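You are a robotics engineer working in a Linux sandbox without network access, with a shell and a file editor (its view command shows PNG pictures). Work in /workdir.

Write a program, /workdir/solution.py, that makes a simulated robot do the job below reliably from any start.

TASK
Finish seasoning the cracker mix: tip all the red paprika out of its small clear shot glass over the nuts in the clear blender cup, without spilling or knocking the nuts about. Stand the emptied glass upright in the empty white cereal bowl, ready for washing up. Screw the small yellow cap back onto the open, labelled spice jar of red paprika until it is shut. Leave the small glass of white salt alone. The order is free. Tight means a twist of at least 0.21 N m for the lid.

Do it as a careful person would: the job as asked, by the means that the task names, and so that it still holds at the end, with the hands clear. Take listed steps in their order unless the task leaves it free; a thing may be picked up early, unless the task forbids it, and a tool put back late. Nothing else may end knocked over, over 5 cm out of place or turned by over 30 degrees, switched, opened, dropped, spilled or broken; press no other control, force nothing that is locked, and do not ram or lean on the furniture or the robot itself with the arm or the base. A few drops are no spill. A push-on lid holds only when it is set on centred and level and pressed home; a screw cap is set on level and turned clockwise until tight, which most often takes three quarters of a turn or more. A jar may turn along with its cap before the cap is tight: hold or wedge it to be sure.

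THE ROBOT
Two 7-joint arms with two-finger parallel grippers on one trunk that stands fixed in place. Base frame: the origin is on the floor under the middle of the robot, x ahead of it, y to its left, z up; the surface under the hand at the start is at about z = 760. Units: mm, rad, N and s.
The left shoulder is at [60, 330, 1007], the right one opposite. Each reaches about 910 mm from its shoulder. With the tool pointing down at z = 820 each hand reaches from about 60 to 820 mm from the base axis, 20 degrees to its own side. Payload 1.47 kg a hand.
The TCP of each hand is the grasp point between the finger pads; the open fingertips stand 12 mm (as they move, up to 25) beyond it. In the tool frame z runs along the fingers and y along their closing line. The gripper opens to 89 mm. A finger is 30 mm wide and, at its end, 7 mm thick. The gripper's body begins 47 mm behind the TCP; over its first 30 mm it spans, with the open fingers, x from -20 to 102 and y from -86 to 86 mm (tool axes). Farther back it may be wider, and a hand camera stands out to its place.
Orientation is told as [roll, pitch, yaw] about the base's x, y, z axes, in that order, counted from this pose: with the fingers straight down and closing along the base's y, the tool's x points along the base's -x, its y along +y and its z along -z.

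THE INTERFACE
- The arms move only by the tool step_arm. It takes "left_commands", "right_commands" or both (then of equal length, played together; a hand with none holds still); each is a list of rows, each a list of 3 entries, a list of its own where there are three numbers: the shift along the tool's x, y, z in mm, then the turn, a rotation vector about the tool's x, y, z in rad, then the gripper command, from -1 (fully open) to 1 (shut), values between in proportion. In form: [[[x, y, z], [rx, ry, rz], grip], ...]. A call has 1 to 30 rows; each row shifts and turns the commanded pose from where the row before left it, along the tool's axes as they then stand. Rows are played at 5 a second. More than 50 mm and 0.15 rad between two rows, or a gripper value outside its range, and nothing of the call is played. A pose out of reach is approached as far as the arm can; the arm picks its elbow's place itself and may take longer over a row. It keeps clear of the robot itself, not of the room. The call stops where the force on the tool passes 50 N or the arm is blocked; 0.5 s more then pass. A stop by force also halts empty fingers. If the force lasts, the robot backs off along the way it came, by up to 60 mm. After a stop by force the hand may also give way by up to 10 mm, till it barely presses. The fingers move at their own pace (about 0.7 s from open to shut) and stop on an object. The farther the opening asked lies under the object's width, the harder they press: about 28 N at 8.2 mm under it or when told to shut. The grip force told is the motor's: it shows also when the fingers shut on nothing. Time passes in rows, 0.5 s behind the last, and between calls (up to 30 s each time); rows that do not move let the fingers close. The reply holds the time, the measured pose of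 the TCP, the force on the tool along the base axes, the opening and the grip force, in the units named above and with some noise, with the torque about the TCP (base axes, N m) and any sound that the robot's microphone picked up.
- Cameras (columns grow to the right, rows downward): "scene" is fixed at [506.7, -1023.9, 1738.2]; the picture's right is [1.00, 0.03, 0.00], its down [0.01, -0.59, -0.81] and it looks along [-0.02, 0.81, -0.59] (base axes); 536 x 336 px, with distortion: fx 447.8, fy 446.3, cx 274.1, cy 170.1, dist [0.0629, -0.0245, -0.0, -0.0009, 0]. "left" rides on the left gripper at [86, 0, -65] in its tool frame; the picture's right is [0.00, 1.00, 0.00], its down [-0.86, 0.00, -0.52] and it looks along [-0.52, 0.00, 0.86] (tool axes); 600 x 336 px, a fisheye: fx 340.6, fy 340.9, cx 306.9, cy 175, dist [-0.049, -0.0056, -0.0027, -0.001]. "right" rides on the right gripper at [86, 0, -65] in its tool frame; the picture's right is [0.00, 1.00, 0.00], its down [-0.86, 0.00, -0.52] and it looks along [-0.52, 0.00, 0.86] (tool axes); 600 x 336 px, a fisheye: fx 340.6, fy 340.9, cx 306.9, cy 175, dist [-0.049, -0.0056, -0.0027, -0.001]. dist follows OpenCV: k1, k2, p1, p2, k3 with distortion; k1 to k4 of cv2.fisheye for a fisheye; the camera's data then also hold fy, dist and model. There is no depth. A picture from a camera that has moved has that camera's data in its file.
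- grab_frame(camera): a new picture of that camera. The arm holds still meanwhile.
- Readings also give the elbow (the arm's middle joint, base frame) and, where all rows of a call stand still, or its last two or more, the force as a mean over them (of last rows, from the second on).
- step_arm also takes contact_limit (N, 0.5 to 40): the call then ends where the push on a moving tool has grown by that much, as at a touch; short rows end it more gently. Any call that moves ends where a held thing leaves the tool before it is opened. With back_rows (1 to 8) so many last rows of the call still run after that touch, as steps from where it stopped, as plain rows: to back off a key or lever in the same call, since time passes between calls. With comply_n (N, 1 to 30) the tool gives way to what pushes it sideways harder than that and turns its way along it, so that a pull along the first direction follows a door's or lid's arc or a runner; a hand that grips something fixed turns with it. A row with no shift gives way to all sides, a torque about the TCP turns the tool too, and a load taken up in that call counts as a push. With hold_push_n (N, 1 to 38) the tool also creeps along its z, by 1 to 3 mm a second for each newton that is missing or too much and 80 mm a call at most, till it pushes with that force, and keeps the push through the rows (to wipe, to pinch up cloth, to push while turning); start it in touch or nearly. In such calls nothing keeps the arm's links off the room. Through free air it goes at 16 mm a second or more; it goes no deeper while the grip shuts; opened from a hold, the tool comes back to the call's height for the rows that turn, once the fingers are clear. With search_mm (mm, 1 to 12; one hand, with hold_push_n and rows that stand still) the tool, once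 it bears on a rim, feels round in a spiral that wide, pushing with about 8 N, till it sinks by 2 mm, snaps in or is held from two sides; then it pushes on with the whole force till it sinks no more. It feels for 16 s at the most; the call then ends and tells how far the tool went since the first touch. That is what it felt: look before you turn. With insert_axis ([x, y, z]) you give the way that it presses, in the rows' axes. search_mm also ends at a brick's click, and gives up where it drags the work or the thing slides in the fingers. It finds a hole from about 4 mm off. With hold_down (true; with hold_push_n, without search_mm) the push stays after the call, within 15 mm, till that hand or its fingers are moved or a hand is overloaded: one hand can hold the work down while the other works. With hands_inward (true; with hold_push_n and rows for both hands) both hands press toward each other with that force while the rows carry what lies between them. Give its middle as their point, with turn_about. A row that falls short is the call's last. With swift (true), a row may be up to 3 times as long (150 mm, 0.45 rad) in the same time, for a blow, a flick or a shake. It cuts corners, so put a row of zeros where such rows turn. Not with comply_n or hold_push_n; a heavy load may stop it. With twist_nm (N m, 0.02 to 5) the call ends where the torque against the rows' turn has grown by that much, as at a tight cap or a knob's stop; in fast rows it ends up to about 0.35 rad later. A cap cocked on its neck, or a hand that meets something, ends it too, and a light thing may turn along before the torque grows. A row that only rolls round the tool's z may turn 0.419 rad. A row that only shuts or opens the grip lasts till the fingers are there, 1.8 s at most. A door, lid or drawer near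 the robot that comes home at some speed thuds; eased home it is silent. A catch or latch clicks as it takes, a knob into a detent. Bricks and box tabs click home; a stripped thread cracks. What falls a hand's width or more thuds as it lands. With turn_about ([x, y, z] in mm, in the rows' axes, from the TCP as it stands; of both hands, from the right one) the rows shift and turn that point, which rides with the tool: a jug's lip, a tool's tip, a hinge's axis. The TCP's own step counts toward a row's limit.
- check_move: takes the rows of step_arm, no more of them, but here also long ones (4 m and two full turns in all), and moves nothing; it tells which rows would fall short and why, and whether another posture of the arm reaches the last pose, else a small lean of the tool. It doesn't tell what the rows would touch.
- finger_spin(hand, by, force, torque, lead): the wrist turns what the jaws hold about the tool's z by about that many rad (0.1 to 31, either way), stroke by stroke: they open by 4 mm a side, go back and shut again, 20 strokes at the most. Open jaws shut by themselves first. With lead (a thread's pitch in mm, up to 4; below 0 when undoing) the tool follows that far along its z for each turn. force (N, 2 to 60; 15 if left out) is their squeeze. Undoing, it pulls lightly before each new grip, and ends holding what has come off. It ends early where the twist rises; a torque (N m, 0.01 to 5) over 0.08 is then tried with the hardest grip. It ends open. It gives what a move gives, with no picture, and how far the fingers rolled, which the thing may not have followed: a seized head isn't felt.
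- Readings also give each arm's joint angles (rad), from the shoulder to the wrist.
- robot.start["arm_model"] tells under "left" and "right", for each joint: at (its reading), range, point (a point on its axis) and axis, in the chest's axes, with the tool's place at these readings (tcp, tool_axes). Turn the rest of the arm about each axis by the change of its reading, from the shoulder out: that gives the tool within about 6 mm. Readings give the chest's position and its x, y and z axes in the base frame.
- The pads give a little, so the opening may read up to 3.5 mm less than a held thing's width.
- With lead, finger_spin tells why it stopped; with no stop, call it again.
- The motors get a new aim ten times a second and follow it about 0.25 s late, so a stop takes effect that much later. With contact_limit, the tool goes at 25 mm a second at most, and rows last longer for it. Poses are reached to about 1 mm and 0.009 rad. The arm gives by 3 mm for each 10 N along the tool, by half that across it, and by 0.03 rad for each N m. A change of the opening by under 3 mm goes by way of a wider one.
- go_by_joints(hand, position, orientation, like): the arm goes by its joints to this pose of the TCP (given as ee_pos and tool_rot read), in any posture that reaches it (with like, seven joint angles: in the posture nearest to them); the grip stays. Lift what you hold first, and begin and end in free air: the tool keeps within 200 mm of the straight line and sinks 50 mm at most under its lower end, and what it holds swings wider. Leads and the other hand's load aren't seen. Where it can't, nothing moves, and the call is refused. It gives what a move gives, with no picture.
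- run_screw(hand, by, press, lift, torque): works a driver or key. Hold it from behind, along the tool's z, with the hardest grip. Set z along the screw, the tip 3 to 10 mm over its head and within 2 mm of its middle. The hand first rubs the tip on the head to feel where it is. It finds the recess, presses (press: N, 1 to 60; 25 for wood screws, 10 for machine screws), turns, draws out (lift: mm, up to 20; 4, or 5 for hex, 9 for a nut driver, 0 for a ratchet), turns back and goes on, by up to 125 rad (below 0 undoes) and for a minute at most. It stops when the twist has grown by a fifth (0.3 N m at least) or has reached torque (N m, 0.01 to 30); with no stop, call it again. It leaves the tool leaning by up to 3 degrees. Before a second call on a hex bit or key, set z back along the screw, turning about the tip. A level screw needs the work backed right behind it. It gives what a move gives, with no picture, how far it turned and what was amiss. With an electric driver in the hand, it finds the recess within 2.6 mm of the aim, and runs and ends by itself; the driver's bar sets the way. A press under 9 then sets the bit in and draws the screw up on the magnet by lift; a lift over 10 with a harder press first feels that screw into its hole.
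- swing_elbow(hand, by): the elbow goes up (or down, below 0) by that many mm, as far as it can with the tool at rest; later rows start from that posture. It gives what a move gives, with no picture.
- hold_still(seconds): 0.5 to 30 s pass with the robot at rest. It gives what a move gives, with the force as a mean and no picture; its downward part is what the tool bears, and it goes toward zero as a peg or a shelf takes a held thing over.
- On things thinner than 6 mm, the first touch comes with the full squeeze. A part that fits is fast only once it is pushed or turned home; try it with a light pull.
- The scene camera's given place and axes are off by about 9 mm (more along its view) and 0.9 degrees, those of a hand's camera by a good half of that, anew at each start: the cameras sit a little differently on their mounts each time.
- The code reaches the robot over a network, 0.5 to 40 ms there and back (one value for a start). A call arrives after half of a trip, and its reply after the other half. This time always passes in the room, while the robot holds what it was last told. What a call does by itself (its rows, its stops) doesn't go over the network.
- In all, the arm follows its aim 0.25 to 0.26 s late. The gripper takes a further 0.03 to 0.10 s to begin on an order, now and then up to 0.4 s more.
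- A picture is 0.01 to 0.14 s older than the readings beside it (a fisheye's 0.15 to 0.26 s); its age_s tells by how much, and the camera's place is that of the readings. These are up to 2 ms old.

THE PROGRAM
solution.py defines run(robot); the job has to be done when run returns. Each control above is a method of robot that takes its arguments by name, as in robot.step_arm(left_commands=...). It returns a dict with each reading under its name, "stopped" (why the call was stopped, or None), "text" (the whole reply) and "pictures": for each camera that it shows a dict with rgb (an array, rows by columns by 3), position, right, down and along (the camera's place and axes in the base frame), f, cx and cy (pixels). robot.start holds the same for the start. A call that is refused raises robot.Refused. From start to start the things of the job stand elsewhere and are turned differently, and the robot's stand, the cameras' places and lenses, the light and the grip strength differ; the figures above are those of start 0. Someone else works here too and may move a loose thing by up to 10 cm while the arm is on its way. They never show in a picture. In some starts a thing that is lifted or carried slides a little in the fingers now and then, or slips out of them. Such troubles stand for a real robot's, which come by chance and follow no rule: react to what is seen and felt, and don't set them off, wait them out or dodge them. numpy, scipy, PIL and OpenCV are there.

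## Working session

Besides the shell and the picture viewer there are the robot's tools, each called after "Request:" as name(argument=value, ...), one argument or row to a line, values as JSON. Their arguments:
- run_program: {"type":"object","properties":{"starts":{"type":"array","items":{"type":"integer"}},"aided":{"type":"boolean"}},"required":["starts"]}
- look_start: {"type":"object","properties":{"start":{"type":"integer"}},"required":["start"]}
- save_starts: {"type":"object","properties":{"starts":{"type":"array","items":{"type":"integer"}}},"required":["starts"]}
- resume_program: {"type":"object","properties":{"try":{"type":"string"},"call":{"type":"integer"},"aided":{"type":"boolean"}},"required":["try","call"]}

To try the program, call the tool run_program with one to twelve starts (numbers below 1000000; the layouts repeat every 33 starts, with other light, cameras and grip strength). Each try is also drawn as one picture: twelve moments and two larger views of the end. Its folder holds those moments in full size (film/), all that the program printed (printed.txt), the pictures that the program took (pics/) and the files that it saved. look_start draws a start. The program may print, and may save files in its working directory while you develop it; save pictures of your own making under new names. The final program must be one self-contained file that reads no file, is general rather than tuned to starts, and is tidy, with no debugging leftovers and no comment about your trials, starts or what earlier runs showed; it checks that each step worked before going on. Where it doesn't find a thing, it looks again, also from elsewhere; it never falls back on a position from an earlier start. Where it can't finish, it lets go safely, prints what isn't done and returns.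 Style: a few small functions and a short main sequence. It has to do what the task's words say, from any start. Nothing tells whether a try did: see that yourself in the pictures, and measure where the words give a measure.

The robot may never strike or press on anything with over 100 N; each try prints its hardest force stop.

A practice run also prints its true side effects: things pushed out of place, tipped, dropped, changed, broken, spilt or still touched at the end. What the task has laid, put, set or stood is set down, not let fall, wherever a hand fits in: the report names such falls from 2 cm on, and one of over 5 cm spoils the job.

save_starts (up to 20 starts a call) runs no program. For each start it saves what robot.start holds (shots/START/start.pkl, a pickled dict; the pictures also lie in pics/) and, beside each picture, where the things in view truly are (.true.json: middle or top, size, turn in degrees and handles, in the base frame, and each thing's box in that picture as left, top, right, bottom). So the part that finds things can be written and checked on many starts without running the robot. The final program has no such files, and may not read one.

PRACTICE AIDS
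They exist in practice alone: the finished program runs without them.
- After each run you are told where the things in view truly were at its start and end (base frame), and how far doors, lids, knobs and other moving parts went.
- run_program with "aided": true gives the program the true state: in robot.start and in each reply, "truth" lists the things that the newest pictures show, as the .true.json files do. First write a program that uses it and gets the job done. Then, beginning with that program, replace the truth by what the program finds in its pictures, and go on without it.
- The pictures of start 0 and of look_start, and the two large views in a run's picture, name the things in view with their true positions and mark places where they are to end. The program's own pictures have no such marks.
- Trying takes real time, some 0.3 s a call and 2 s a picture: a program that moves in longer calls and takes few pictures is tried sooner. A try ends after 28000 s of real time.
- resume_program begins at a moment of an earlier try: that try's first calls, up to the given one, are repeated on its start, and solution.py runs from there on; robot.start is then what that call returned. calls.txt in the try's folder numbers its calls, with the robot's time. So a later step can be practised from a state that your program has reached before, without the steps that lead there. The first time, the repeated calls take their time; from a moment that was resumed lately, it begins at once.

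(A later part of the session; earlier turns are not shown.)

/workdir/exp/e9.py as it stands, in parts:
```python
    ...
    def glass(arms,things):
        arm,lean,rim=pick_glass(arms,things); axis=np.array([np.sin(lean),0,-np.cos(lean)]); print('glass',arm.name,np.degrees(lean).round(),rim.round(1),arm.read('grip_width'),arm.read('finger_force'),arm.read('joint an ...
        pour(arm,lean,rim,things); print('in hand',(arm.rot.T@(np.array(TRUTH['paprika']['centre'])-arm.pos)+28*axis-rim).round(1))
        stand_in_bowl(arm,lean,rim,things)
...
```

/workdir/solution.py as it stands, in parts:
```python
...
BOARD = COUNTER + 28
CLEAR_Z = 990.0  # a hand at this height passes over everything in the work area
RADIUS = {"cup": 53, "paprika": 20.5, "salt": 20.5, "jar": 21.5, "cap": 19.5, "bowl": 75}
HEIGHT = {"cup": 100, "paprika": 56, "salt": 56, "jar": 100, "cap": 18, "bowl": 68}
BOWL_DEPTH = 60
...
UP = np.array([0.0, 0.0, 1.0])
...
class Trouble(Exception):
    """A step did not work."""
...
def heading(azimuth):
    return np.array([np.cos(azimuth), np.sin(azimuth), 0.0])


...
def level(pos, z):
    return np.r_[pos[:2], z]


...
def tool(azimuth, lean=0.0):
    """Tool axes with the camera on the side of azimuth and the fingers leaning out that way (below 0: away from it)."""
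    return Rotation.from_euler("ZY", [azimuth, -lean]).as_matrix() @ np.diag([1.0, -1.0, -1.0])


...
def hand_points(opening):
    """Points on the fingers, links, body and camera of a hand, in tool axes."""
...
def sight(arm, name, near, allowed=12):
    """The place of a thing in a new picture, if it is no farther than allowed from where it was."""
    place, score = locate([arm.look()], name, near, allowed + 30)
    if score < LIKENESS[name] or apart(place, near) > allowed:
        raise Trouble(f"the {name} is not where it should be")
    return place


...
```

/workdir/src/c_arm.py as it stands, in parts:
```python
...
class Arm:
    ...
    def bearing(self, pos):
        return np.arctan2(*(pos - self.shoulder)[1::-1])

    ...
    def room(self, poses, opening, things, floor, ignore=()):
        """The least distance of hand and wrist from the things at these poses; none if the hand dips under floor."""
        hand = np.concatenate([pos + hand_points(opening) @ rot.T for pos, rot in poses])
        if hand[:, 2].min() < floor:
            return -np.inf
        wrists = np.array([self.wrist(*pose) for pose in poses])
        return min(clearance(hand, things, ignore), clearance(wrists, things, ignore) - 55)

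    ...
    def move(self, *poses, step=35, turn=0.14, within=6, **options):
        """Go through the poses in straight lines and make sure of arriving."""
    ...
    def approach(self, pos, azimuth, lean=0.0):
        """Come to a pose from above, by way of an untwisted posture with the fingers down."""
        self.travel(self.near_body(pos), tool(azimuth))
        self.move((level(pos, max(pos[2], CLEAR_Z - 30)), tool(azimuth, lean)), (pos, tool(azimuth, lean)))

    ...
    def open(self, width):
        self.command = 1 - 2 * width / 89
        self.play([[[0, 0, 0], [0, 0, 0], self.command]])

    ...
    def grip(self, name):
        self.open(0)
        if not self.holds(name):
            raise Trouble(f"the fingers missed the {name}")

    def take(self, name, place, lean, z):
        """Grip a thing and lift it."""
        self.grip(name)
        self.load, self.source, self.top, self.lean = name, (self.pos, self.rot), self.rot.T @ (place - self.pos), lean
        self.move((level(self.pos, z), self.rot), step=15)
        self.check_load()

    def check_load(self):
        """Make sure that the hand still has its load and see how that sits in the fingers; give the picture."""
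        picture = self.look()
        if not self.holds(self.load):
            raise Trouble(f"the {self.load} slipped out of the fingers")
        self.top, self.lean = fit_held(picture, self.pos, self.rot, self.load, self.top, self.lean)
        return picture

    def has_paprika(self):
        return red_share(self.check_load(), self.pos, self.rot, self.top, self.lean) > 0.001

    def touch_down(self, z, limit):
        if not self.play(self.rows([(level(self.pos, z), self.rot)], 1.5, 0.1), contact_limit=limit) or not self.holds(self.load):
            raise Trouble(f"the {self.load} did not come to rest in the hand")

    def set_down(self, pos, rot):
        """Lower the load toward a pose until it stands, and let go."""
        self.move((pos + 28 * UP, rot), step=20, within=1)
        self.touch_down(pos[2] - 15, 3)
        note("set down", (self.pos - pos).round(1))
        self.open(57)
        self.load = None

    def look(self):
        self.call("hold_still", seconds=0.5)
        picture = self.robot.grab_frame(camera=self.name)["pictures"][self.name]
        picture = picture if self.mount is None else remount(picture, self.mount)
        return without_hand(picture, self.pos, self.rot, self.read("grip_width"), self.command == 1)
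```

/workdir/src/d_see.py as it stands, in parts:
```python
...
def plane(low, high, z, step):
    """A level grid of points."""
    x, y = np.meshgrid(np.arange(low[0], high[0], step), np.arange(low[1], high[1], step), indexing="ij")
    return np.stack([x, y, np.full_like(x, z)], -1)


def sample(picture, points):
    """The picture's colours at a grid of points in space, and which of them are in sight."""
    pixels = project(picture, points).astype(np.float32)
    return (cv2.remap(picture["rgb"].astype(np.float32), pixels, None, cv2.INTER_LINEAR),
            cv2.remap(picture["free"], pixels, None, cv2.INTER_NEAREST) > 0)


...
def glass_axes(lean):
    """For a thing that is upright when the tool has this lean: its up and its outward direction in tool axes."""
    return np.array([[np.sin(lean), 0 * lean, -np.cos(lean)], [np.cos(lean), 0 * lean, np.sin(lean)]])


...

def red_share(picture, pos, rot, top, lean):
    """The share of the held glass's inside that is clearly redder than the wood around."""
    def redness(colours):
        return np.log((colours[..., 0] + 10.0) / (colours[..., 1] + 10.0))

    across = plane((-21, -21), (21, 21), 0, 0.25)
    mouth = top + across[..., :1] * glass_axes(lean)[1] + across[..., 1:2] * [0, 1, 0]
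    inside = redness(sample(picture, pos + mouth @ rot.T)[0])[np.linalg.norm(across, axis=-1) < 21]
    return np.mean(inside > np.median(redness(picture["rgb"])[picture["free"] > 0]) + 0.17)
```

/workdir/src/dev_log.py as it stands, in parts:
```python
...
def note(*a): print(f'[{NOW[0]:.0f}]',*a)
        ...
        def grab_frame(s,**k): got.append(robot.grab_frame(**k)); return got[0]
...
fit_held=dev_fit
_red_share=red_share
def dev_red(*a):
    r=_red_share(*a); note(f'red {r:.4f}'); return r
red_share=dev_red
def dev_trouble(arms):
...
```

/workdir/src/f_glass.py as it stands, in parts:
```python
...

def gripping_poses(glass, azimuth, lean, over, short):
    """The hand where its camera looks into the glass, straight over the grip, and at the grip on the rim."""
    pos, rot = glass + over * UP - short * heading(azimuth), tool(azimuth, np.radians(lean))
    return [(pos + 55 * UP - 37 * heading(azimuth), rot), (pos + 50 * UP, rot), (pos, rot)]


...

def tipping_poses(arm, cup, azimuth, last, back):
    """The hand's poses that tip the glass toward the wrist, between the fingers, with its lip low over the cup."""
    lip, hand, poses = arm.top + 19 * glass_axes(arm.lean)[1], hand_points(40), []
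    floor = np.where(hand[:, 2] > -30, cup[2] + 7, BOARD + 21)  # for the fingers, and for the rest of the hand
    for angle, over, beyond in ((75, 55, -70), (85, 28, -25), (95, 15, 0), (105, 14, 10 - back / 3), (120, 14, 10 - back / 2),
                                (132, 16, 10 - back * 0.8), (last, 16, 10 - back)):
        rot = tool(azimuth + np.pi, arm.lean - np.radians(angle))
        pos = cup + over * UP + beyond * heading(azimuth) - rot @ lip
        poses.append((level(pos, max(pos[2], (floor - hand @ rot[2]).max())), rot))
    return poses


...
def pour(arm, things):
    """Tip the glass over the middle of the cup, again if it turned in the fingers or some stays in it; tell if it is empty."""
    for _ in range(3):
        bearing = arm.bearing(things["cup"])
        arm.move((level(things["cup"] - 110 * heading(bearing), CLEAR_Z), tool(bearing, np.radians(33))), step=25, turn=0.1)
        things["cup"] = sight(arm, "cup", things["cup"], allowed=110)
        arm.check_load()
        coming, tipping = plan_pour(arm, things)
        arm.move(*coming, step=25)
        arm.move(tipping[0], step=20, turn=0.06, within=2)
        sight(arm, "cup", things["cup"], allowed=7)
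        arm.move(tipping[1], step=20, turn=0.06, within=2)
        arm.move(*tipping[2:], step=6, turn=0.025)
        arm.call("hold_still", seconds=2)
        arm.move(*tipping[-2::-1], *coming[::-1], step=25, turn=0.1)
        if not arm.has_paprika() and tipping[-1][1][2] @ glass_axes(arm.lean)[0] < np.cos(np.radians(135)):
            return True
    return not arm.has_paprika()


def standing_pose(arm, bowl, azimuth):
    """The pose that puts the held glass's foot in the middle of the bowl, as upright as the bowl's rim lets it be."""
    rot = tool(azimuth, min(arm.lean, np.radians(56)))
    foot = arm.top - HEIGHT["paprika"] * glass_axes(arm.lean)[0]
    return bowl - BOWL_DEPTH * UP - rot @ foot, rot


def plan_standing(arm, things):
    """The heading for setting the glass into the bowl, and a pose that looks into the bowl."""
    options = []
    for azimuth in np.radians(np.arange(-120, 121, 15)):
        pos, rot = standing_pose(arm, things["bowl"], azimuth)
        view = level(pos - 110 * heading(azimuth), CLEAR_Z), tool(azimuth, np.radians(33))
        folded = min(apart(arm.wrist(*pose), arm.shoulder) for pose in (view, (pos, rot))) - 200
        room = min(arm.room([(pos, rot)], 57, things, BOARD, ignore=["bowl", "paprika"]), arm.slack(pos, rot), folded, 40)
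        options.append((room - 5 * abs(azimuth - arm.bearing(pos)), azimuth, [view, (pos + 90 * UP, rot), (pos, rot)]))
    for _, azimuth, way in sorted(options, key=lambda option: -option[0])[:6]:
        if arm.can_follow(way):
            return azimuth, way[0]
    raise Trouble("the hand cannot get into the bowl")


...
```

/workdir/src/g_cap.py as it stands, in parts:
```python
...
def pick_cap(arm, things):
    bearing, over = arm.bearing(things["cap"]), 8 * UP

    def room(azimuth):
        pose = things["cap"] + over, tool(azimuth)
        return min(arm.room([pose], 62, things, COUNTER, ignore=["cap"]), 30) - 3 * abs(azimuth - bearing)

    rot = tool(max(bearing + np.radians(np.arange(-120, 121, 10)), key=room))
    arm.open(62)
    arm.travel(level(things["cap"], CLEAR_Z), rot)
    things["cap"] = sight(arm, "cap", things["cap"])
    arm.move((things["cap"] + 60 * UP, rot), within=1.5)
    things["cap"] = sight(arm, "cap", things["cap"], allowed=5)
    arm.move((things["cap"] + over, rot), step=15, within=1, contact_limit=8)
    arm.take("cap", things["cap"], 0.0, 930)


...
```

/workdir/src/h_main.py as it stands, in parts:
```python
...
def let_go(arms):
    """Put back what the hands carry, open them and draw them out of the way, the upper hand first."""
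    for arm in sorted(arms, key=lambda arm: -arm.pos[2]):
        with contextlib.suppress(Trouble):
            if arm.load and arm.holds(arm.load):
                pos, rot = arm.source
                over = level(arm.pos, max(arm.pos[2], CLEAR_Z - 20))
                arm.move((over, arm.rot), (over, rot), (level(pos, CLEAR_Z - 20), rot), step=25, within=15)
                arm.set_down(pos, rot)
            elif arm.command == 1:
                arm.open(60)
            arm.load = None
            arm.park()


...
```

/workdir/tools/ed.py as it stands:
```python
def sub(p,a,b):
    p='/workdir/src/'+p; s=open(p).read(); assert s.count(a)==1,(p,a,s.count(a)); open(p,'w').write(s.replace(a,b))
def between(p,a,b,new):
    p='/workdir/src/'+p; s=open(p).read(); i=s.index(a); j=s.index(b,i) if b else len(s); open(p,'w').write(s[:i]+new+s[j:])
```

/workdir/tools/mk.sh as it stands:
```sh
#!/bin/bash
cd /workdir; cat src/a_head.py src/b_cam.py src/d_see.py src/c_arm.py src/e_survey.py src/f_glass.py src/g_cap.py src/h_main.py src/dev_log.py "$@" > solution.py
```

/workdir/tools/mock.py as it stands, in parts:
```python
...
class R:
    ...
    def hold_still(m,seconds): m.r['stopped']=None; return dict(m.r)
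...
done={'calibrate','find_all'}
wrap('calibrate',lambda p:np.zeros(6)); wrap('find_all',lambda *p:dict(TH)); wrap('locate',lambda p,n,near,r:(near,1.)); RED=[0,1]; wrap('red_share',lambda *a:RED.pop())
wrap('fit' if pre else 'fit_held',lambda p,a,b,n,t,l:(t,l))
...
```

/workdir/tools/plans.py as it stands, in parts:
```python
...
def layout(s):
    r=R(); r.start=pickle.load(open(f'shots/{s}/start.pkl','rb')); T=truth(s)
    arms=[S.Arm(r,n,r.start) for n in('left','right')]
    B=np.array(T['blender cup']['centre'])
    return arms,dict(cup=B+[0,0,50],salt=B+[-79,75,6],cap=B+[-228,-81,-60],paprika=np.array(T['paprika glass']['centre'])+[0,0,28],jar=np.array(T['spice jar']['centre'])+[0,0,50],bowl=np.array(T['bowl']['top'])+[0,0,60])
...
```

```bash
cd /workdir && python3 - <<'EOF'
import sys; sys.path.insert(0,'tools')
from ed import sub,between
between('d_see.py','def red_share',None,'''def redness_inside(picture, pos, rot, top, lean):
    """By how much the reddest spot along the bottom and the pouring side of the held glass is redder than the wood around."""
    colours = cv2.GaussianBlur(picture["rgb"].astype(np.float32), (0, 0), 1) + 10
    redness = np.log(colours[..., 0] / colours[..., 1])
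    strip = plane((-21, -8), (21, 8), 0, 0.25)
    mouth = top + strip[..., :1] * glass_axes(lean)[1] + strip[..., 1:2] * [0, 1, 0]
    return sample(dict(picture, rgb=redness), pos + mouth @ rot.T)[0].max() - np.median(redness[picture["free"] > 0])
''')
sub('c_arm.py','''        return red_share(self.check_load(), self.pos, self.rot, self.top, self.lean) > 0.001
''','''        return redness_inside(self.check_load(), self.pos, self.rot, self.top, self.lean) > 0.16
''')
sub('dev_log.py','''_red_share=red_share''','''_red_share=redness_inside''')
sub('dev_log.py','''red_share=dev_red''','''redness_inside=dev_red''')
sub('c_arm.py','''    def take(self, name, place, lean, z):
        """Grip a thing and lift it."""
        self.grip(name)
        self.load, self.source, self.top, self.lean = name, (self.pos, self.rot), self.rot.T @ (place - self.pos), lean
''','''    def take(self, name, place, azimuth, lean, z):
        """Grip a thing and lift it."""
        self.grip(name)
        self.load, self.top, self.lean = name, self.rot.T @ (place - self.pos), lean
        self.source = place - HEIGHT[name] * UP, azimuth, lean
''')
sub('c_arm.py','''    def touch_down(self''','''    def resting_pose(self, spot, azimuth, lean):
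        """The pose with this heading and lean that puts the load's foot on a spot."""
        rot = tool(azimuth, lean)
        return spot - rot @ (self.top - HEIGHT[self.load] * glass_axes(self.lean)[0]), rot

    def touch_down(self''')
sub('c_arm.py','''    def look(self):''','''    def put_back(self):
        """Stand the load where it came from, as upright as the arm's reach lets it be."""
        spot, azimuth, first_lean = self.source
        poses = [self.resting_pose(spot, azimuth, lean) for lean in np.linspace(self.lean, first_lean, 8)]
        pos, rot = next((pose for pose in poses if self.slack(*pose) > 10), poses[-1])
        over = level(self.pos, max(self.pos[2], CLEAR_Z - 20))
        self.move((over, self.rot), (over, rot), (level(pos, CLEAR_Z - 20), rot), step=25, within=15)
        self.set_down(pos, rot)

    def look(self):''')
sub('h_main.py','''                pos, rot = arm.source
                over = level(arm.pos, max(arm.pos[2], CLEAR_Z - 20))
                arm.move((over, arm.rot), (over, rot), (level(pos, CLEAR_Z - 20), rot), step=25, within=15)
                arm.set_down(pos, rot)
''','''                arm.put_back()
''')
sub('g_cap.py','''    rot = tool(max(bearing + np.radians(np.arange(-120, 121, 10)), key=room))
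''','''    azimuth = max(bearing + np.radians(np.arange(-120, 121, 10)), key=room)
    rot = tool(azimuth)
''')
sub('g_cap.py','''arm.take("cap", things["cap"], 0.0, 930)''','''arm.take("cap", things["cap"], azimuth, 0.0, 930)''')
between('f_glass.py','def gripping_poses','def tipping_poses','''def gripping_poses(glass, azimuth, lean):
    """The hand where its camera looks into the glass, straight over the grip, and at the grip, clear of the board."""
    pos, rot = level(glass - 7 * heading(azimuth), max(glass[2] - 5, BOARD + 29)), tool(azimuth, lean)
    return [(level(pos - 37 * heading(azimuth), glass[2] + 57), rot), (level(pos, glass[2] + 52), rot), (pos, rot)]


def plan_glass_grip(arms, things):
    """The arm, heading and lean that reach the glass with the most room; a lean of 55 degrees suits the pouring best."""
    options = []
    for arm, azimuth, lean in itertools.product(arms, np.radians(np.arange(-90, 91, 3)), (45, 50, 55, 60)):
        poses = gripping_poses(things["paprika"], azimuth, np.radians(lean))
        slack = arm.slack(*poses[2])
        if slack > -1 and (room := arm.room(poses, 54, things, BOARD, ignore=["paprika"])) > -5:
            score = min(slack, room, 22) - 0.8 * abs(lean - 55) - 3 * abs(azimuth - arm.bearing(poses[2][0]))
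            options.append((score, arm, azimuth, np.radians(lean)))
    if not options:
        raise Trouble("no hand can get at the paprika glass")
    return max(options, key=lambda option: option[0])[1:]


def pick_glass(arms, things):
    """Grip the glass by its rim and lift it; tell the arm."""
    arm, *grip = plan_glass_grip(arms, things)
    note("grip", arm.name, np.degrees(grip).round())
    arm.open(54)
    arm.approach(gripping_poses(things["paprika"], *grip)[0][0] + 90 * UP - 30 * heading(grip[0]), *grip)
    things["paprika"] = sight(arm, "paprika", things["paprika"])
    arm.move(gripping_poses(things["paprika"], *grip)[0], step=25, within=1.5)
    things["paprika"] = sight(arm, "paprika", things["paprika"], allowed=5)
    arm.move(*gripping_poses(things["paprika"], *grip)[1:], step=10, within=1, contact_limit=8)
    arm.take("paprika", things["paprika"], *grip, CLEAR_Z - 20)
    if arm.top[0] < -9:
        raise Trouble("the glass has slid to the edge of the fingers")
    return arm


''')
sub('f_glass.py','np.cos(np.radians(135))','np.cos(np.radians(120))')
between('f_glass.py','def standing_pose','def plan_standing','''def standing_pose(arm, bowl, azimuth):
    """The pose that puts the held glass's foot in the middle of the bowl, as upright as the bowl's rim lets it be."""
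    for lean in arm.lean - np.radians(np.arange(20)):
        pos, rot = arm.resting_pose(bowl - BOWL_DEPTH * UP, azimuth, lean)
        hand = pos + hand_points(57) @ rot.T - bowl
        if hand[np.abs(np.hypot(hand[:, 0], hand[:, 1]) - RADIUS["bowl"]) < 8, 2].min() > 5:
            break
    return pos, rot


''')
EOF
sed -i "s/wrap('red_share'/wrap('red_share' if pre else 'redness_inside'/" tools/mock.py; bash tools/mk.sh; python3 tools/mock.py 3; python3 - <<'EOF'
import sys; sys.path[:0]=['/workdir','/workdir/tools']
import solution as S, numpy as np
from plans import layout
np.set_printoptions(precision=0,suppress=True,linewidth=200)
for s in range(33):
    arms,th=layout(s); a,az,lean=S.plan_glass_grip(arms,th); P=S.gripping_poses(th['paprika'],az,lean); pos,rot=P[2]
    a.load='paprika'; a.lean=lean; a.top=rot.T@(th['paprika']-pos); a.can_follow=lambda P:min(a.slack(*p) for p in P)>0
    z,v=S.plan_standing(a,th); p,r=S.standing_pose(a,th['bowl'],z)
    print(s,a.name[0],np.degrees([az,lean]),a.top,f"sl {a.slack(pos,rot):.0f} room {a.room(P,54,th,788,['paprika']):.0f} bowl lean {np.degrees(np.arccos(-r[2,2])):.0f}",end=' | ' if s%2==0 else '\n')
EOF
```

```text
Done
0 l [-51.  55.] [ 3. -0.  6.] sl 3 room 2 bowl lean 55 | 1 l [-90.  55.] [ 8. -0.  3.] sl 98 room 23 bowl lean 48
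2 l [-72.  55.] [8. 0. 3.] sl 53 room 9 bowl lean 48 | 3 l [-66.  55.] [8. 0. 3.] sl 175 room 13 bowl lean 48
4 l [-51.  55.] [ 8. -0.  3.] sl 66 room 26 bowl lean 48 | 5 r [24. 55.] [ 8. -0.  3.] sl 132 room 22 bowl lean 48
6 l [-60.  55.] [ 3. -0.  6.] sl 25 room 19 bowl lean 55 | 7 r [42. 55.] [8. 0. 3.] sl 175 room 25 bowl lean 48
8 r [18. 55.] [3. 0. 6.] sl 11 room 15 bowl lean 55 | 9 r [66. 55.] [ 8. -0.  3.] sl 86 room 22 bowl lean 48
10 l [-90.  55.] [ 8. -0.  3.] sl 39 room 18 bowl lean 48 | 11 l [-18.  55.] [ 8. -0.  3.] sl 229 room 23 bowl lean 48
12 r [66. 55.] [ 3. -0.  6.] sl 22 room 20 bowl lean 55 | 13 r [45. 55.] [8. 0. 3.] sl 172 room 26 bowl lean 48
14 r [18. 55.] [8. 0. 3.] sl 124 room 26 bowl lean 48 | 15 l [-51.  55.] [ 8. -0.  3.] sl 179 room 23 bowl lean 48
16 r [18. 55.] [3. 0. 6.] sl 9 room 17 bowl lean 55 | 17 l [-51.  55.] [ 8. -0.  3.] sl 130 room 24 bowl lean 48
18 r [27. 55.] [8. 0. 3.] sl 62 room 22 bowl lean 48 | 19 r [33. 55.] [8. 0. 3.] sl 143 room 24 bowl lean 48
20 r [21. 55.] [3. 0. 6.] sl 43 room 34 bowl lean 55 | 21 r [39. 55.] [8. 0. 3.] sl 123 room 26 bowl lean 48
22 r [21. 55.] [8. 0. 3.] sl 108 room 38 bowl lean 48 | 23 l [-84.  55.] [8. 0. 3.] sl 25 room 15 bowl lean 48
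24 l [-84.  55.] [8. 0. 3.] sl 68 room 23 bowl lean 48 | 25 l [-81.  55.] [ 3. -0.  6.] sl 20 room 13 bowl lean 55
26 l [-75.  55.] [ 8. -0.  3.] sl 48 room 22 bowl lean 48 | 27 r [33. 55.] [3. 0. 6.] sl 30 room 25 bowl lean 55
28 l [-9. 55.] [ 8. -0.  3.] sl 174 room 22 bowl lean 48 | 29 r [27. 55.] [8. 0. 3.] sl 123 room 25 bowl lean 48
30 r [21. 55.] [8. 0. 3.] sl 110 room 26 bowl lean 48 | 31 l [-42.  55.] [ 8. -0.  3.] sl 127 room 23 bowl lean 48
32 r [45. 55.] [8. 0. 3.] sl 108 room 24 bowl lean 48 | 
```

```bash
cd /workdir && cp solution.py exp/dev_keep.py && cat > solution.py <<'EOF'
def run(robot):
    r = robot.hold_still(seconds=1)
    robot.grab_frame(camera="left")
    print(r["left_ee_pos"], r["left_grip_width"])
EOF
```

```text
(no output)
```

Request:
resume_program(
  try="020_start136",
  call=53,
  aided=true,
)

```text
start 136: the program ran to its end; ended at 92 s after 2 calls; force stops 0; side effects: paprika glass tipped; picture: runs/025_start136/film.png
truly, at the start (base frame, mm): paprika glass middle [835.0, 145.0, 816.0], turned -15.0 degrees; blender cup middle [748.0, 51.0, 838.0], turned -90.0 degrees; bowl top [389.0, -234.0, 768.0], turned -39.0 degrees; spice jar middle [487.0, 257.0, 810.0], turned 2.0 degrees
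truly, at the end (base frame, mm): paprika glass middle [864.0, 157.0, 805.0], turned -49.0 degrees; blender cup middle [748.0, 51.0, 838.0], turned -90.0 degrees; bowl top [389.0, -234.0, 768.0], turned -39.0 degrees; spice jar middle [487.0, 257.0, 810.0], turned 2.0 degrees; macadamia nut middle [772.0, 81.0, 861.0], turned -33.0 degrees; macadamia nut middle [786.0, 64.0, 864.0], turned 121.0 degrees; macadamia nut middle [753.0, 86.0, 864.0], turned 174.0 degrees; macadamia nut middle [771.0, 57.0, 868.0], turned -2.0 degrees; macadamia nut middle [760.0, 81.0, 850.0], turned -135.0 degrees; macadamia nut middle [774.0, 66.0, 852.0], turned -77.0 degrees; macadamia nut middle [758.0, 67.0, 861.0], turned 39.0 degrees; macadamia nut middle [789.0, 44.0, 860.0], turned 93.0 degrees; macadamia nut middle [736.0, 83.0, 861.0], turned 24.0 degrees; macadamia nut middle [772.0, 40.0, 868.0], turned -2.0 degrees; macadamia nut middle [742.0, 73.0, 854.0], turned 9.0 degrees; macadamia nut middle [759.0, 53.0, 857.0], turned 50.0 degrees
truly, parts that move: blender beater turns from 0 (shut) to 360 (open) degrees: -0 at the start, -0 to -0 on the way, -0 at the end
[829.2, 150.9, 935.7] 60.1
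```

```bash
cd /workdir && bash tools/mk.sh && python3 tools/mock.py 8 && cat tools/rep.py
```

```text
Done
"""one line per run: grips, slides, checks"""
import sys,glob,re
for d in sorted(glob.glob('/workdir/runs/'+sys.argv[1]+'*')):
    try: L=open(d+'/full.txt').read().split('\n')
    except OSError: continue
    g=lambda k:[l.split(k,1)[1].strip() for l in L if k in l]
    def tr(n): return ' '.join('(%.0f,%.0f)'%tuple(float(x) for x in re.search(r'true \[(.*?)\]',l).group(1).split()[::2]) for l in g('held '+n) if 'true' in l)
    sc=re.findall(r"'(\w+)': \(([\d.]+)",' '.join(g('] found')[:1]))
    print(d.split('/')[-1],'jar',dict(sc).get('jar'),'cup',dict(sc).get('cup'),'|',*g('] grip'),'|',tr('paprika'),'|',*g('pour az'),'red',*g('] red'),'|',tr('cap'),'srch' if g('] search') else '','|',*[x.split()[0] for x in g('turned')],*[x.split(']')[0].split()[-1] for x in g('tighten')],L[-2][:30])
```

Request:
run_program(
  starts=[210,165,136,197,171,154,206,115],
  aided=true,
)

```text
start 210: the program ran to its end; ended at 273 s after 179 calls; force stops 0; side effects: none; picture: runs/026_start210/film.png
truly, at the start (base frame, mm): paprika glass middle [797.0, 73.0, 788.0], turned 69.0 degrees; blender cup middle [648.0, 101.0, 838.0], turned -90.0 degrees; bowl top [355.0, -361.0, 768.0], turned -67.0 degrees; spice jar middle [452.0, 139.0, 810.0], turned -68.0 degrees
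truly, at the end (base frame, mm): paprika glass middle [352.0, -359.0, 796.0], turned 75.0 degrees; blender cup middle [648.0, 101.0, 838.0], turned -90.0 degrees; bowl top [355.0, -361.0, 768.0], turned -67.0 degrees; spice jar middle [452.0, 139.0, 810.0], turned -68.0 degrees; cereal bowl middle [355.0, -361.0, 794.0], turned -67.0 degrees; blender beater middle [560.0, 520.0, 788.0], turned to -0.0 degrees (shut 0.0, open 360.0); black blender lid middle [560.0, 520.0, 783.0], turned -70.0 degrees; wooden spatula middle [520.0, 790.0, 766.0], turned -82.0 degrees; sponge middle [525.0, -285.0, 776.0]
truly, parts that move: blender beater turns from 0 (shut) to 360 (open) degrees: -0 at the start, -0 to -0 on the way, -0 at the end; dehydrator heat dial turns from 0 (shut) to 300 (open) degrees: 0 at the start, 0 to 0 on the way, 0 at the end; dehydrator door turns from 0 (shut) to 125 (open) degrees: 0 at the start, 0 to 0 on the way, 0 at the end; pulse button slides from 0 (shut) to 3 (open) mm: -0 at the start, -0 to -0 on the way, -0 at the end; blender switch turns from 0 (shut) to 60 (open) degrees: 0 at the start, 0 to 0 on the way, 0 at the end
Done

start 165: the program ran to its end; ended at 563 s after 355 calls; force stops 0; side effects: none; picture: runs/026_start165/film.png
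truly, at the start (base frame, mm): paprika glass middle [894.0, 123.0, 788.0], turned -108.0 degrees; blender cup middle [748.0, 101.0, 838.0], turned -90.0 degrees; bowl top [387.0, -163.0, 768.0], turned -133.0 degrees; spice jar middle [333.0, 167.0, 810.0], turned -51.0 degrees; cereal bowl middle [387.0, -163.0, 794.0], turned -133.0 degrees; lid middle [520.0, 20.0, 769.0], turned -90.0 degrees
truly, at the end (base frame, mm): paprika glass middle [391.0, -160.0, 796.0], turned -112.0 degrees; blender cup middle [748.0, 101.0, 838.0], turned -90.0 degrees; bowl top [387.0, -163.0, 768.0], turned -133.0 degrees; spice jar middle [332.0, 167.0, 810.0], turned -51.0 degrees; lid middle [504.0, 421.0, 769.0], turned 40.0 degrees; blender beater middle [660.0, 520.0, 788.0], turned to -0.0 degrees (shut 0.0, open 360.0)
truly, parts that move: blender beater turns from 0 (shut) to 360 (open) degrees: -0 at the start, -0 to -0 on the way, -0 at the end; blender switch turns from 0 (shut) to 60 (open) degrees: 0 at the start, 0 to 0 on the way, 0 at the end; pulse button slides from 0 (shut) to 3 (open) mm: -0 at the start, -0 to -0 on the way, -0 at the end; dehydrator heat dial turns from 0 (shut) to 300 (open) degrees: 0 at the start, 0 to 0 on the way, 0 at the end
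Trouble: the left arm was stopped: stopped in row 14 (left hand): the held thing left the tool; the commanded pose is now the measured one
[171] at ['close_jar:821', 'move:412'] ["left joints allow a turn about the tool's z of: [3.142, -2.967]", 'heard: thud', 'stopped in row 14 (left hand): the held thing left the tool; the commanded pose is now the measured one']
[223] missing {'paprika': 0.17}
[296] search [ 1.1 -1.4 25.5] 17.95298838037354 None
Trouble: the cap does not go over the neck
[296] at ['close_jar:823', 'screw_cap:800', 'seat_cap:760'] ["left joints allow a turn about the tool's z of: [5.061, -2.618]", 'the left tool went since the first touch: [-0.7, -0.7, -0.1]']
[369] missing {'paprika': 0.16}
[437] search [-0.05 -0.35 26.3 ] 16.780502449442338 None
Trouble: the cap does not go over the neck
[437] at ['close_jar:823', 'screw_cap:800', 'seat_cap:760'] ["left joints allow a turn about the tool's z of: [5.061, -2.618]", 'the left tool went since the first touch: [-0.9, -0.3, 0.0]']
[502] missing {'paprika': 0.16}
Trouble: the cap slipped out of the fingers
[551] at ['close_jar:823', 'screw_cap:800', 'seat_cap:751', 'check_load:476'] []
Not done: screw the cap tight

start 136: the program ran to its end; ended at 287 s after 179 calls; force stops 0; side effects: none; picture: runs/026_start136/film.png
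truly, at the start (base frame, mm): paprika glass middle [835.0, 145.0, 816.0], turned -15.0 degrees; blender cup middle [748.0, 51.0, 838.0], turned -90.0 degrees; bowl top [389.0, -234.0, 768.0], turned -39.0 degrees; spice jar middle [487.0, 257.0, 810.0], turned 2.0 degrees
truly, at the end (base frame, mm): paprika glass middle [392.0, -231.0, 796.0], turned -34.0 degrees; blender cup middle [748.0, 51.0, 838.0], turned -90.0 degrees; bowl top [389.0, -234.0, 768.0], turned -39.0 degrees; spice jar middle [487.0, 257.0, 810.0], turned 1.0 degrees; lid middle [487.0, 257.0, 855.0], turned 83.0 degrees; cereal bowl middle [389.0, -234.0, 794.0], turned -39.0 degrees
truly, parts that move: blender beater turns from 0 (shut) to 360 (open) degrees: -0 at the start, -0 to -0 on the way, -0 at the end; pulse button slides from 0 (shut) to 3 (open) mm: -0 at the start, -0 to -0 on the way, -0 at the end; blender switch turns from 0 (shut) to 60 (open) degrees: 0 at the start, 0 to 0 on the way, 0 at the end
[217] search [0.25 2.05 0.3 ] 0.5424597136100147 None
Done

start 197: the program ran to its end; ended at 284 s after 186 calls; force stops 0; side effects: none; picture: runs/026_start197/film.png
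truly, at the start (base frame, mm): paprika glass middle [784.0, -50.0, 816.0], turned 117.0 degrees; blender cup middle [698.0, 51.0, 838.0], turned -90.0 degrees; bowl top [404.0, -410.0, 768.0], turned -108.0 degrees; spice jar middle [371.0, 81.0, 810.0], turned -128.0 degrees
truly, at the end (base frame, mm): paprika glass middle [402.0, -409.0, 796.0], turned 137.0 degrees; blender cup middle [698.0, 51.0, 838.0], turned -90.0 degrees; bowl top [404.0, -410.0, 768.0], turned -108.0 degrees; spice jar middle [371.0, 80.0, 810.0], turned -130.0 degrees; cereal bowl middle [404.0, -410.0, 794.0], turned -108.0 degrees; blender beater middle [610.0, 470.0, 788.0], turned to -0.0 degrees (shut 0.0, open 360.0); black blender lid middle [610.0, 470.0, 783.0], turned -70.0 degrees; wooden spatula middle [570.0, 740.0, 766.0], turned -82.0 degrees; sponge middle [575.0, -335.0, 776.0]
truly, parts that move: blender beater turns from 0 (shut) to 360 (open) degrees: -0 at the start, -0 to -0 on the way, -0 at the end; dehydrator heat dial turns from 0 (shut) to 300 (open) degrees: 0 at the start, 0 to 0 on the way, 0 at the end; dehydrator door turns from 0 (shut) to 125 (open) degrees: 0 at the start, 0 to 0 on the way, 0 at the end; pulse button slides from 0 (shut) to 3 (open) mm: -0 at the start, -0 to -0 on the way, -0 at the end
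Done

start 171: the program ran to its end; ended at 280 s after 179 calls; force stops 0; side effects: none; picture: runs/026_start171/film.png
truly, at the start (base frame, mm): paprika glass middle [848.0, 86.0, 788.0], turned 138.0 degrees; blender cup middle [698.0, 51.0, 838.0], turned -90.0 degrees; bowl top [336.0, -184.0, 768.0], turned -30.0 degrees; spice jar middle [409.0, 233.0, 810.0], turned 47.0 degrees
truly, at the end (base frame, mm): paprika glass middle [335.0, -178.0, 796.0], turned 143.0 degrees; blender cup middle [698.0, 51.0, 838.0], turned -90.0 degrees; bowl top [336.0, -184.0, 768.0], turned -30.0 degrees; spice jar middle [408.0, 233.0, 810.0], turned 47.0 degrees; lid middle [408.0, 233.0, 855.0], turned -174.0 degrees; blender beater middle [610.0, 470.0, 788.0], turned to -0.0 degrees (shut 0.0, open 360.0); black blender lid middle [610.0, 470.0, 783.0], turned -70.0 degrees; wooden spatula middle [570.0, 740.0, 766.0], turned -82.0 degrees; sponge middle [575.0, -335.0, 776.0]
truly, parts that move: blender beater turns from 0 (shut) to 360 (open) degrees: -0 at the start, -0 to -0 on the way, -0 at the end; kitchen scale tare button slides from 0 (shut) to 2 (open) mm: -0 at the start, -0 to -0 on the way, -0 at the end; pulse button slides from 0 (shut) to 3 (open) mm: -0 at the start, -0 to -0 on the way, -0 at the end; blender switch turns from 0 (shut) to 60 (open) degrees: 0 at the start, 0 to 0 on the way, 0 at the end
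[211] search [-0.35  1.05 11.6 ] 6.308661638163358 stopped in row 5 (left hand): it sank and bears again, or is held from two sides; the commanded pose is now the measured one
Done

start 154: the program ran to its end; ended at 354 s after 227 calls; force stops 0; side effects: none; picture: runs/026_start154/film.png
truly, at the start (base frame, mm): paprika glass middle [792.0, -41.0, 816.0], turned 144.0 degrees; blender cup middle [698.0, 101.0, 838.0], turned -90.0 degrees; bowl top [397.0, -123.0, 768.0], turned 177.0 degrees; spice jar middle [321.0, 356.0, 810.0], turned 63.0 degrees; salt glass middle [619.0, 176.0, 816.0], turned -90.0 degrees
truly, at the end (base frame, mm): paprika glass middle [398.0, -123.0, 796.0], turned -144.0 degrees; blender cup middle [698.0, 101.0, 838.0], turned -90.0 degrees; bowl top [397.0, -123.0, 768.0], turned 177.0 degrees; spice jar middle [321.0, 356.0, 810.0], turned 63.0 degrees; blender beater middle [610.0, 520.0, 788.0], turned to -0.0 degrees (shut 0.0, open 360.0); black blender lid middle [610.0, 520.0, 783.0], turned -70.0 degrees
truly, parts that move: blender beater turns from 0 (shut) to 360 (open) degrees: -0 at the start, -0 to -0 on the way, -0 at the end; dehydrator heat dial turns from 0 (shut) to 300 (open) degrees: 0 at the start, 0 to 0 on the way, 0 at the end
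Trouble: the left arm was stopped: stopped in row 9 (left hand): the held thing left the tool; the commanded pose is now the measured one
[172] at ['close_jar:821', 'move:412'] ["left joints allow a turn about the tool's z of: [3.84, -2.269]", 'heard: thud', 'stopped in row 9 (left hand): the held thing left the tool; the commanded pose is now the measured one']
[229] missing {'cap': 0.18, 'paprika': 0.17}
Trouble: not found: cap
[229] at [] []
[292] missing {'cap': 0.17, 'paprika': 0.17}
Trouble: not found: cap
[292] at [] []
[354] missing {'cap': 0.21, 'paprika': 0.18}
Trouble: not found: cap
[354] at [] []
Not done: screw the cap tight

start 206: the program ran to its end; ended at 282 s after 184 calls; force stops 0; side effects: none; picture: runs/026_start206/film.png
truly, at the start (base frame, mm): paprika glass middle [895.0, -47.0, 788.0], turned 76.0 degrees; blender cup middle [748.0, 51.0, 838.0], turned -90.0 degrees; bowl top [407.0, -284.0, 768.0], turned -49.0 degrees; spice jar middle [466.0, 330.0, 810.0], turned 170.0 degrees; dehydrator timer dial middle [879.0, -628.0, 975.0], turned to 0.0 degrees (shut 0.0, open 300.0)
truly, at the end (base frame, mm): paprika glass middle [415.0, -279.0, 796.0], turned 125.0 degrees; blender cup middle [748.0, 51.0, 838.0], turned -90.0 degrees; bowl top [407.0, -284.0, 768.0], turned -49.0 degrees; spice jar middle [467.0, 331.0, 810.0], turned 168.0 degrees; lid middle [467.0, 331.0, 855.0], turned 163.0 degrees; cereal bowl middle [407.0, -284.0, 794.0], turned -49.0 degrees
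truly, parts that move: dehydrator timer dial turns from 0 (shut) to 300 (open) degrees: 0 at the start, 0 to 0 on the way, 0 at the end; blender beater turns from 0 (shut) to 360 (open) degrees: -0 at the start, -0 to -0 on the way, -0 at the end; pulse button slides from 0 (shut) to 3 (open) mm: -0 at the start, -0 to -0 on the way, -0 at the end; blender switch turns from 0 (shut) to 60 (open) degrees: 0 at the start, 0 to 0 on the way, 0 at the end
[211] search [-1.55  2.1  10.6 ] 7.119961928941507 stopped in row 5 (left hand): it sank and bears again, or is held from two sides; the commanded pose is now the measured one
Done

start 115: the program ran to its end; ended at 273 s after 176 calls; force stops 0; side effects: none; picture: runs/026_start115/film.png
truly, at the start (base frame, mm): paprika glass middle [897.0, -48.0, 788.0], turned 126.0 degrees; blender cup middle [748.0, 51.0, 838.0], turned -90.0 degrees; bowl top [437.0, -351.0, 768.0], turned 124.0 degrees; spice jar middle [459.0, 268.0, 810.0], turned -107.0 degrees
truly, at the end (base frame, mm): paprika glass middle [442.0, -349.0, 796.0], turned 44.0 degrees; blender cup middle [748.0, 51.0, 838.0], turned -90.0 degrees; bowl top [437.0, -351.0, 768.0], turned 124.0 degrees; spice jar middle [459.0, 268.0, 810.0], turned -107.0 degrees; cereal bowl middle [437.0, -351.0, 794.0], turned 124.0 degrees; lid middle [459.0, 268.0, 855.0], turned 176.0 degrees
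truly, parts that move: blender beater turns from 0 (shut) to 360 (open) degrees: -0 at the start, -0 to -0 on the way, -0 at the end; pulse button slides from 0 (shut) to 3 (open) mm: -0 at the start, -0 to -0 on the way, -0 at the end; blender switch turns from 0 (shut) to 60 (open) degrees: 0 at the start, 0 to 0 on the way, 0 at the end
Done
```

```bash
cd /workdir && python3 tools/rep.py 026; for r in 165 154 136; do echo == $r; awk '/locate cap/{f=1} f' runs/026_start$r/full.txt | cut -c1-330 | head -22; done
```

```text
026_start115 jar 0.33 cup 0.4 | right [18. 55.] | (-18,23) (-18,24) (-13,28) (-13,27) | 150 0 -35.0 red 0.1104 | (-0,12) (-0,6) (1,17)  | 253.0 0.34 Done
026_start136 jar 0.31 cup 0.4 | left [-48.  55.] | (-14,19) (-14,19) (-14,20) (-13,20) | 150 9 35.0 red 0.0412 | (-1,13) (-1,8) (-0,18) srch | 252.0 0.38 Done
026_start154 jar 0.23 cup 0.36 | right [21. 55.] | (-14,19) (-14,19) (-14,20) (-14,20) | 150 0 -35.0 red 0.0843 | (-0,15)  | Not done: screw the cap tight
026_start165 jar 0.28 cup 0.36 | left [-51.  55.] | (-19,23) (-19,23) (-16,26) (-15,27) | 150 0 35.0 red 0.0620 | (0,17) (0,16) (-0,17) (1,17) (1,18) (-1,17) srch | Not done: screw the cap tight
026_start171 jar 0.29 cup 0.36 | left [-63.  55.] | (-20,24) (-20,24) (-18,25) (-18,25) | 150 0 35.0 red 0.0573 | (1,18) (1,14) (1,17) srch | 253.0 0.33 Done
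026_start197 jar 0.34 cup 0.4 | right [48. 55.] | (-14,18) (-14,19) (-10,22) (-8,22) | 150 0 -35.0 red 0.1188 | (-2,19) (-1,18) (-1,17)  | 254.0 0.3 Done
026_start206 jar 0.27 cup 0.39 | right [18. 55.] | (-31,29) (-31,30) (-27,33) (-27,33) | 150 0 -35.0 red 0.0926 | (-2,17) (-2,13) (1,18) srch | 254.0 0.36 Done
026_start210 jar 0.33 cup 0.43 | right [69. 55.] | (-19,24) (-19,23) (-16,26) (-14,24) | 150 0 -35.0 red 0.1212 | (-0,18) (0,18) (1,17)  | 254.0 0.32 Done
== 165
[156] #23 locate cap ['sight', 'pick_cap'] score 0.56 shift 0.7 err [ 0.5 -0.5]
[160] #24 locate cap ['sight', 'pick_cap'] score 0.55 shift 0.0 err [ 0.5 -0.5]
[167]    . tool 0 w 38.7 f 23.8 true [-0.28 -0.39 16.6 ] tilt 0
[168] #25 held cap centre [ 0.46  0.   17.06] lean -1 true [ 0.12  0.41 16.6 ] tilt 0 tool 0
[171]    . tool 0 w 0.0 f 18.9 true [-20.62  -8.07 203.28] tilt 180
Trouble: the left arm was stopped: stopped in row 14 (left hand): the held thing left the tool; the commanded pose is now the measured one
[171] at ['close_jar:821', 'move:412'] ["left joints allow a turn about the tool's z of: [3.142, -2.967]", 'heard: thud', 'stopped in row 14 (left hand): the held thing left the tool; the commanded pose is now the measured one']
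[171] [(array([486.6, 299.4, 972.4]), array(0.), array([ 0.27, -0.14, -0.19,  2.18, -0.03,  1.1 ,  0.07])), (array([ 319.8, -539.1, 1080.3]), array(88.8), array([-0.69, -0.49,  0.01,  2.18,  0.  ,  1.45,  0.  ]))] {'paprika': ([391.0, -160.0, 796.0], 0), 'cup': ([748.0, 101.0, 838.0], 0), 'bowl': ([387.0, -163.0, 794], 0), 'jar'
[172]    . tool 0 w 60.3 f 0.1 true [-21.22 -11.04 203.56] tilt 180
[223] missing {'paprika': 0.17}
[223] found {'cap': (0.66, [0.0, 1.5, 0.0]), 'bowl': (0.64, [0.5, 2.0, 0.0]), 'cup': (0.38, [4.0, -4.0, 0.0]), 'salt': (0.44, [0.5, 0.5, 0.0]), 'jar': (0.29, [0.5, 0.5, 0.0])}
[240] #38 locate cap ['sight', 'pick_cap'] score 0.63 shift 1.4 err [1.  0.5]
[243] #39 locate cap ['sight', 'pick_cap'] score 0.61 shift 1.4 err [ 0.  -0.5]
[250]    . tool 0 w 38.7 f 23.7 true [ 0.2   0.04 16.8 ] tilt 180
[252] #40 held cap centre [-0.73  0.   15.06] lean 2 true [ 0.01  0.15 16.5 ] tilt 180 tool 0
[254]    . tool 0 w 38.7 f 24.1 true [ 0.05  0.41 16.2 ] tilt 180
[254]   no hold at 0.0
[258] holder right 10.0 [ 1.3  0.7  0.2  2.1 -1.8  1.4  2.7]
[259] #41 locate jar ['sight', 'hold_jar'] score 0.31 shift 0.5 err [0.5 0. ]
[263] #42 locate jar ['sight', 'hold_jar'] score 0.27 shift 2.7 err [-2. -1.]
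[270]    . tool 0 w 38.7 f 24.1 true [-0.05  0.19 16.3 ] tilt 180
[271]    . tool 0 w 38.7 f 24.1 true [-0.2  -0.58 17.  ] tilt 180
== 154
[159] #23 locate cap ['sight', 'pick_cap'] score 0.56 shift 0.5 err [ 1. -1.]
[162] #24 locate cap ['sight', 'pick_cap'] score 0.56 shift 0.5 err [ 0.5 -1. ]
[168]    . tool 1 w 38.8 f 21.2 true [-0.01 -0.09 15.1 ] tilt 1
[169] #25 held cap centre [ 0.02  0.   15.79] lean 0 true [-0.1  -0.22 15.3 ] tilt 1 tool 1
[172]    . tool 0 w 0.0 f 17.5 true [-107.32  180.54  168.57] tilt 90
Trouble: the left arm was stopped: stopped in row 9 (left hand): the held thing left the tool; the commanded pose is now the measured one
[172] at ['close_jar:821', 'move:412'] ["left joints allow a turn about the tool's z of: [3.84, -2.269]", 'heard: thud', 'stopped in row 9 (left hand): the held thing left the tool; the commanded pose is now the measured one']
[172] [(array([469.6, 190.5, 949.9]), array(0.), array([ 0.44, -0.1 , -0.11,  2.2 , -0.02,  1.04,  0.76])), (array([ 320.1, -539.2, 1079.8]), array(57.1), array([-0.69, -0.49,  0.01,  2.18,  0.  ,  1.45, -0.01]))] {'paprika': ([398.0, -123.0, 796.0], 0), 'cup': ([698.0, 101.0, 838.0], 0), 'bowl': ([397.0, -123.0, 794], 0), 'jar'
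[173]    . tool 0 w 60.4 f 0.1 
[229] missing {'cap': 0.18, 'paprika': 0.17}
[229] found {'bowl': (0.7, [1.0, 1.0, 0.0]), 'cup': (0.42, [4.5, -4.0, 0.0]), 'salt': (0.42, [1.0, -1.0, 0.0]), 'jar': (0.24, [0.5, -1.0, 0.0])}
Trouble: not found: cap
[229] at [] []
[229] [(array([ 320.4,  539.5, 1080.1]), array(60.2), array([-0.69, -0.48,  0.01,  2.17,  0.01,  1.46, -0.01])), (array([ 319.7, -540.4, 1079.2]), array(56.9), array([-0.69, -0.49,  0.  ,  2.18,  0.  ,  1.45, -0.01]))] {'paprika': ([398.0, -123.0, 796.0], 0), 'cup': ([698.0, 101.0, 838.0], 0), 'bowl': ([397.0, -123.0, 794], 0), 
[292] missing {'cap': 0.17, 'paprika': 0.17}
[292] found {'bowl': (0.72, [1.0, 1.0, 0.0]), 'cup': (0.36, [1.5, -4.0, 0.0]), 'salt': (0.42, [1.0, 0.5, 0.0]), 'jar': (0.21, [0.5, -1.0, 0.0])}
Trouble: not found: cap
[292] at [] []
[292] [(array([ 320. ,  540.2, 1079.9]), array(60.1), array([-0.69, -0.49,  0.01,  2.18,  0.  ,  1.45, -0.  ])), (array([ 320.1, -539.6, 1079.7]), array(57.), array([-0.69, -0.49,  0.01,  2.18,  0.01,  1.45, -0.  ]))] {'paprika': ([398.0, -123.0, 796.0], 0), 'cup': ([698.0, 101.0, 838.0], 0), 'bowl': ([397.0, -123.0, 794], 0), '
[354] missing {'cap': 0.21, 'paprika': 0.18}
[354] found {'bowl': (0.7, [-0.5, 1.0, 0.0]), 'cup': (0.35, [4.5, -4.0, 0.0]), 'salt': (0.44, [1.0, -1.0, 0.0]), 'jar': (0.24, [0.5, -1.0, 0.0])}
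Trouble: not found: cap
== 136
[156] #23 locate cap ['sight', 'pick_cap'] score 0.58 shift 1.1 err [ 0.5 -1. ]
[161] #24 locate cap ['sight', 'pick_cap'] score 0.56 shift 0.0 err [ 0.5 -1. ]
[168]    . tool 0 w 38.6 f 28.2 true [-1.07  0.28 12.7 ] tilt 0
[169] #25 held cap centre [-0.9   0.   13.76] lean -1 true [-1.29  0.32 12.7 ] tilt 0 tool 0
[174]    . tool 0 w 38.4 f 27.9 true [-0.63 -0.14  8.5 ] tilt 0
[178] holder right 10.0 [ 1.2  0.9 -0.   1.6 -1.9  1.1  2.5]
[179] #26 locate jar ['sight', 'hold_jar'] score 0.33 shift 2.1 err [-1.  -0.5]
[182] #27 locate jar ['sight', 'hold_jar'] score 0.27 shift 1.0 err [-2.  -0.5]
[190]    . tool 0 w 38.4 f 27.8 true [-1.13 -0.24  8.2 ] tilt 0
[190]    . tool 0 w 38.4 f 28.1 true [-1.37 -0.57  8.19] tilt 0
[191] #28 locate jar ['sight', 'seat_cap'] score 0.24 shift 2.5 err [1.5 0. ]
[192]    . tool 0 w 38.4 f 27.8 true [-0.88  0.02  8.7 ] tilt 0
[194] #29 held cap centre [-0.35  0.    8.75] lean -3 true [-1.24  0.63  8.21] tilt 0 tool 0
[195]    . tool 0 w 38.4 f 28.4 true [-1.32  0.36  3.1 ] tilt 0
[196]    . tool 0 w 38.4 f 27.6 true [-1.79 -0.02  3.49] tilt 0
[196]    . tool 0 w 38.4 f 28.2 true [-0.95  0.25  3.21] tilt 0
[200]    . tool 0 w 38.4 f 27.7 true [-0.81  0.23  2.9 ] tilt 0
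[200] touch [ 0.25  0.45 11.9 ] 12.144048440486927
[217]    . tool 0 w 38.4 f 27.9 true [-0.57 -0.08  3.3 ] tilt 0
[217] search [0.25 2.05 0.3 ] 0.5424597136100147 None
[258] #30 held cap centre [ 0.44  0.   18.33] lean -2 true [-0.22 -0.33 17.5 ] tilt 0 tool 0
[258] turned 252.0 3.1663996192319246 -0.03333333333333338
```

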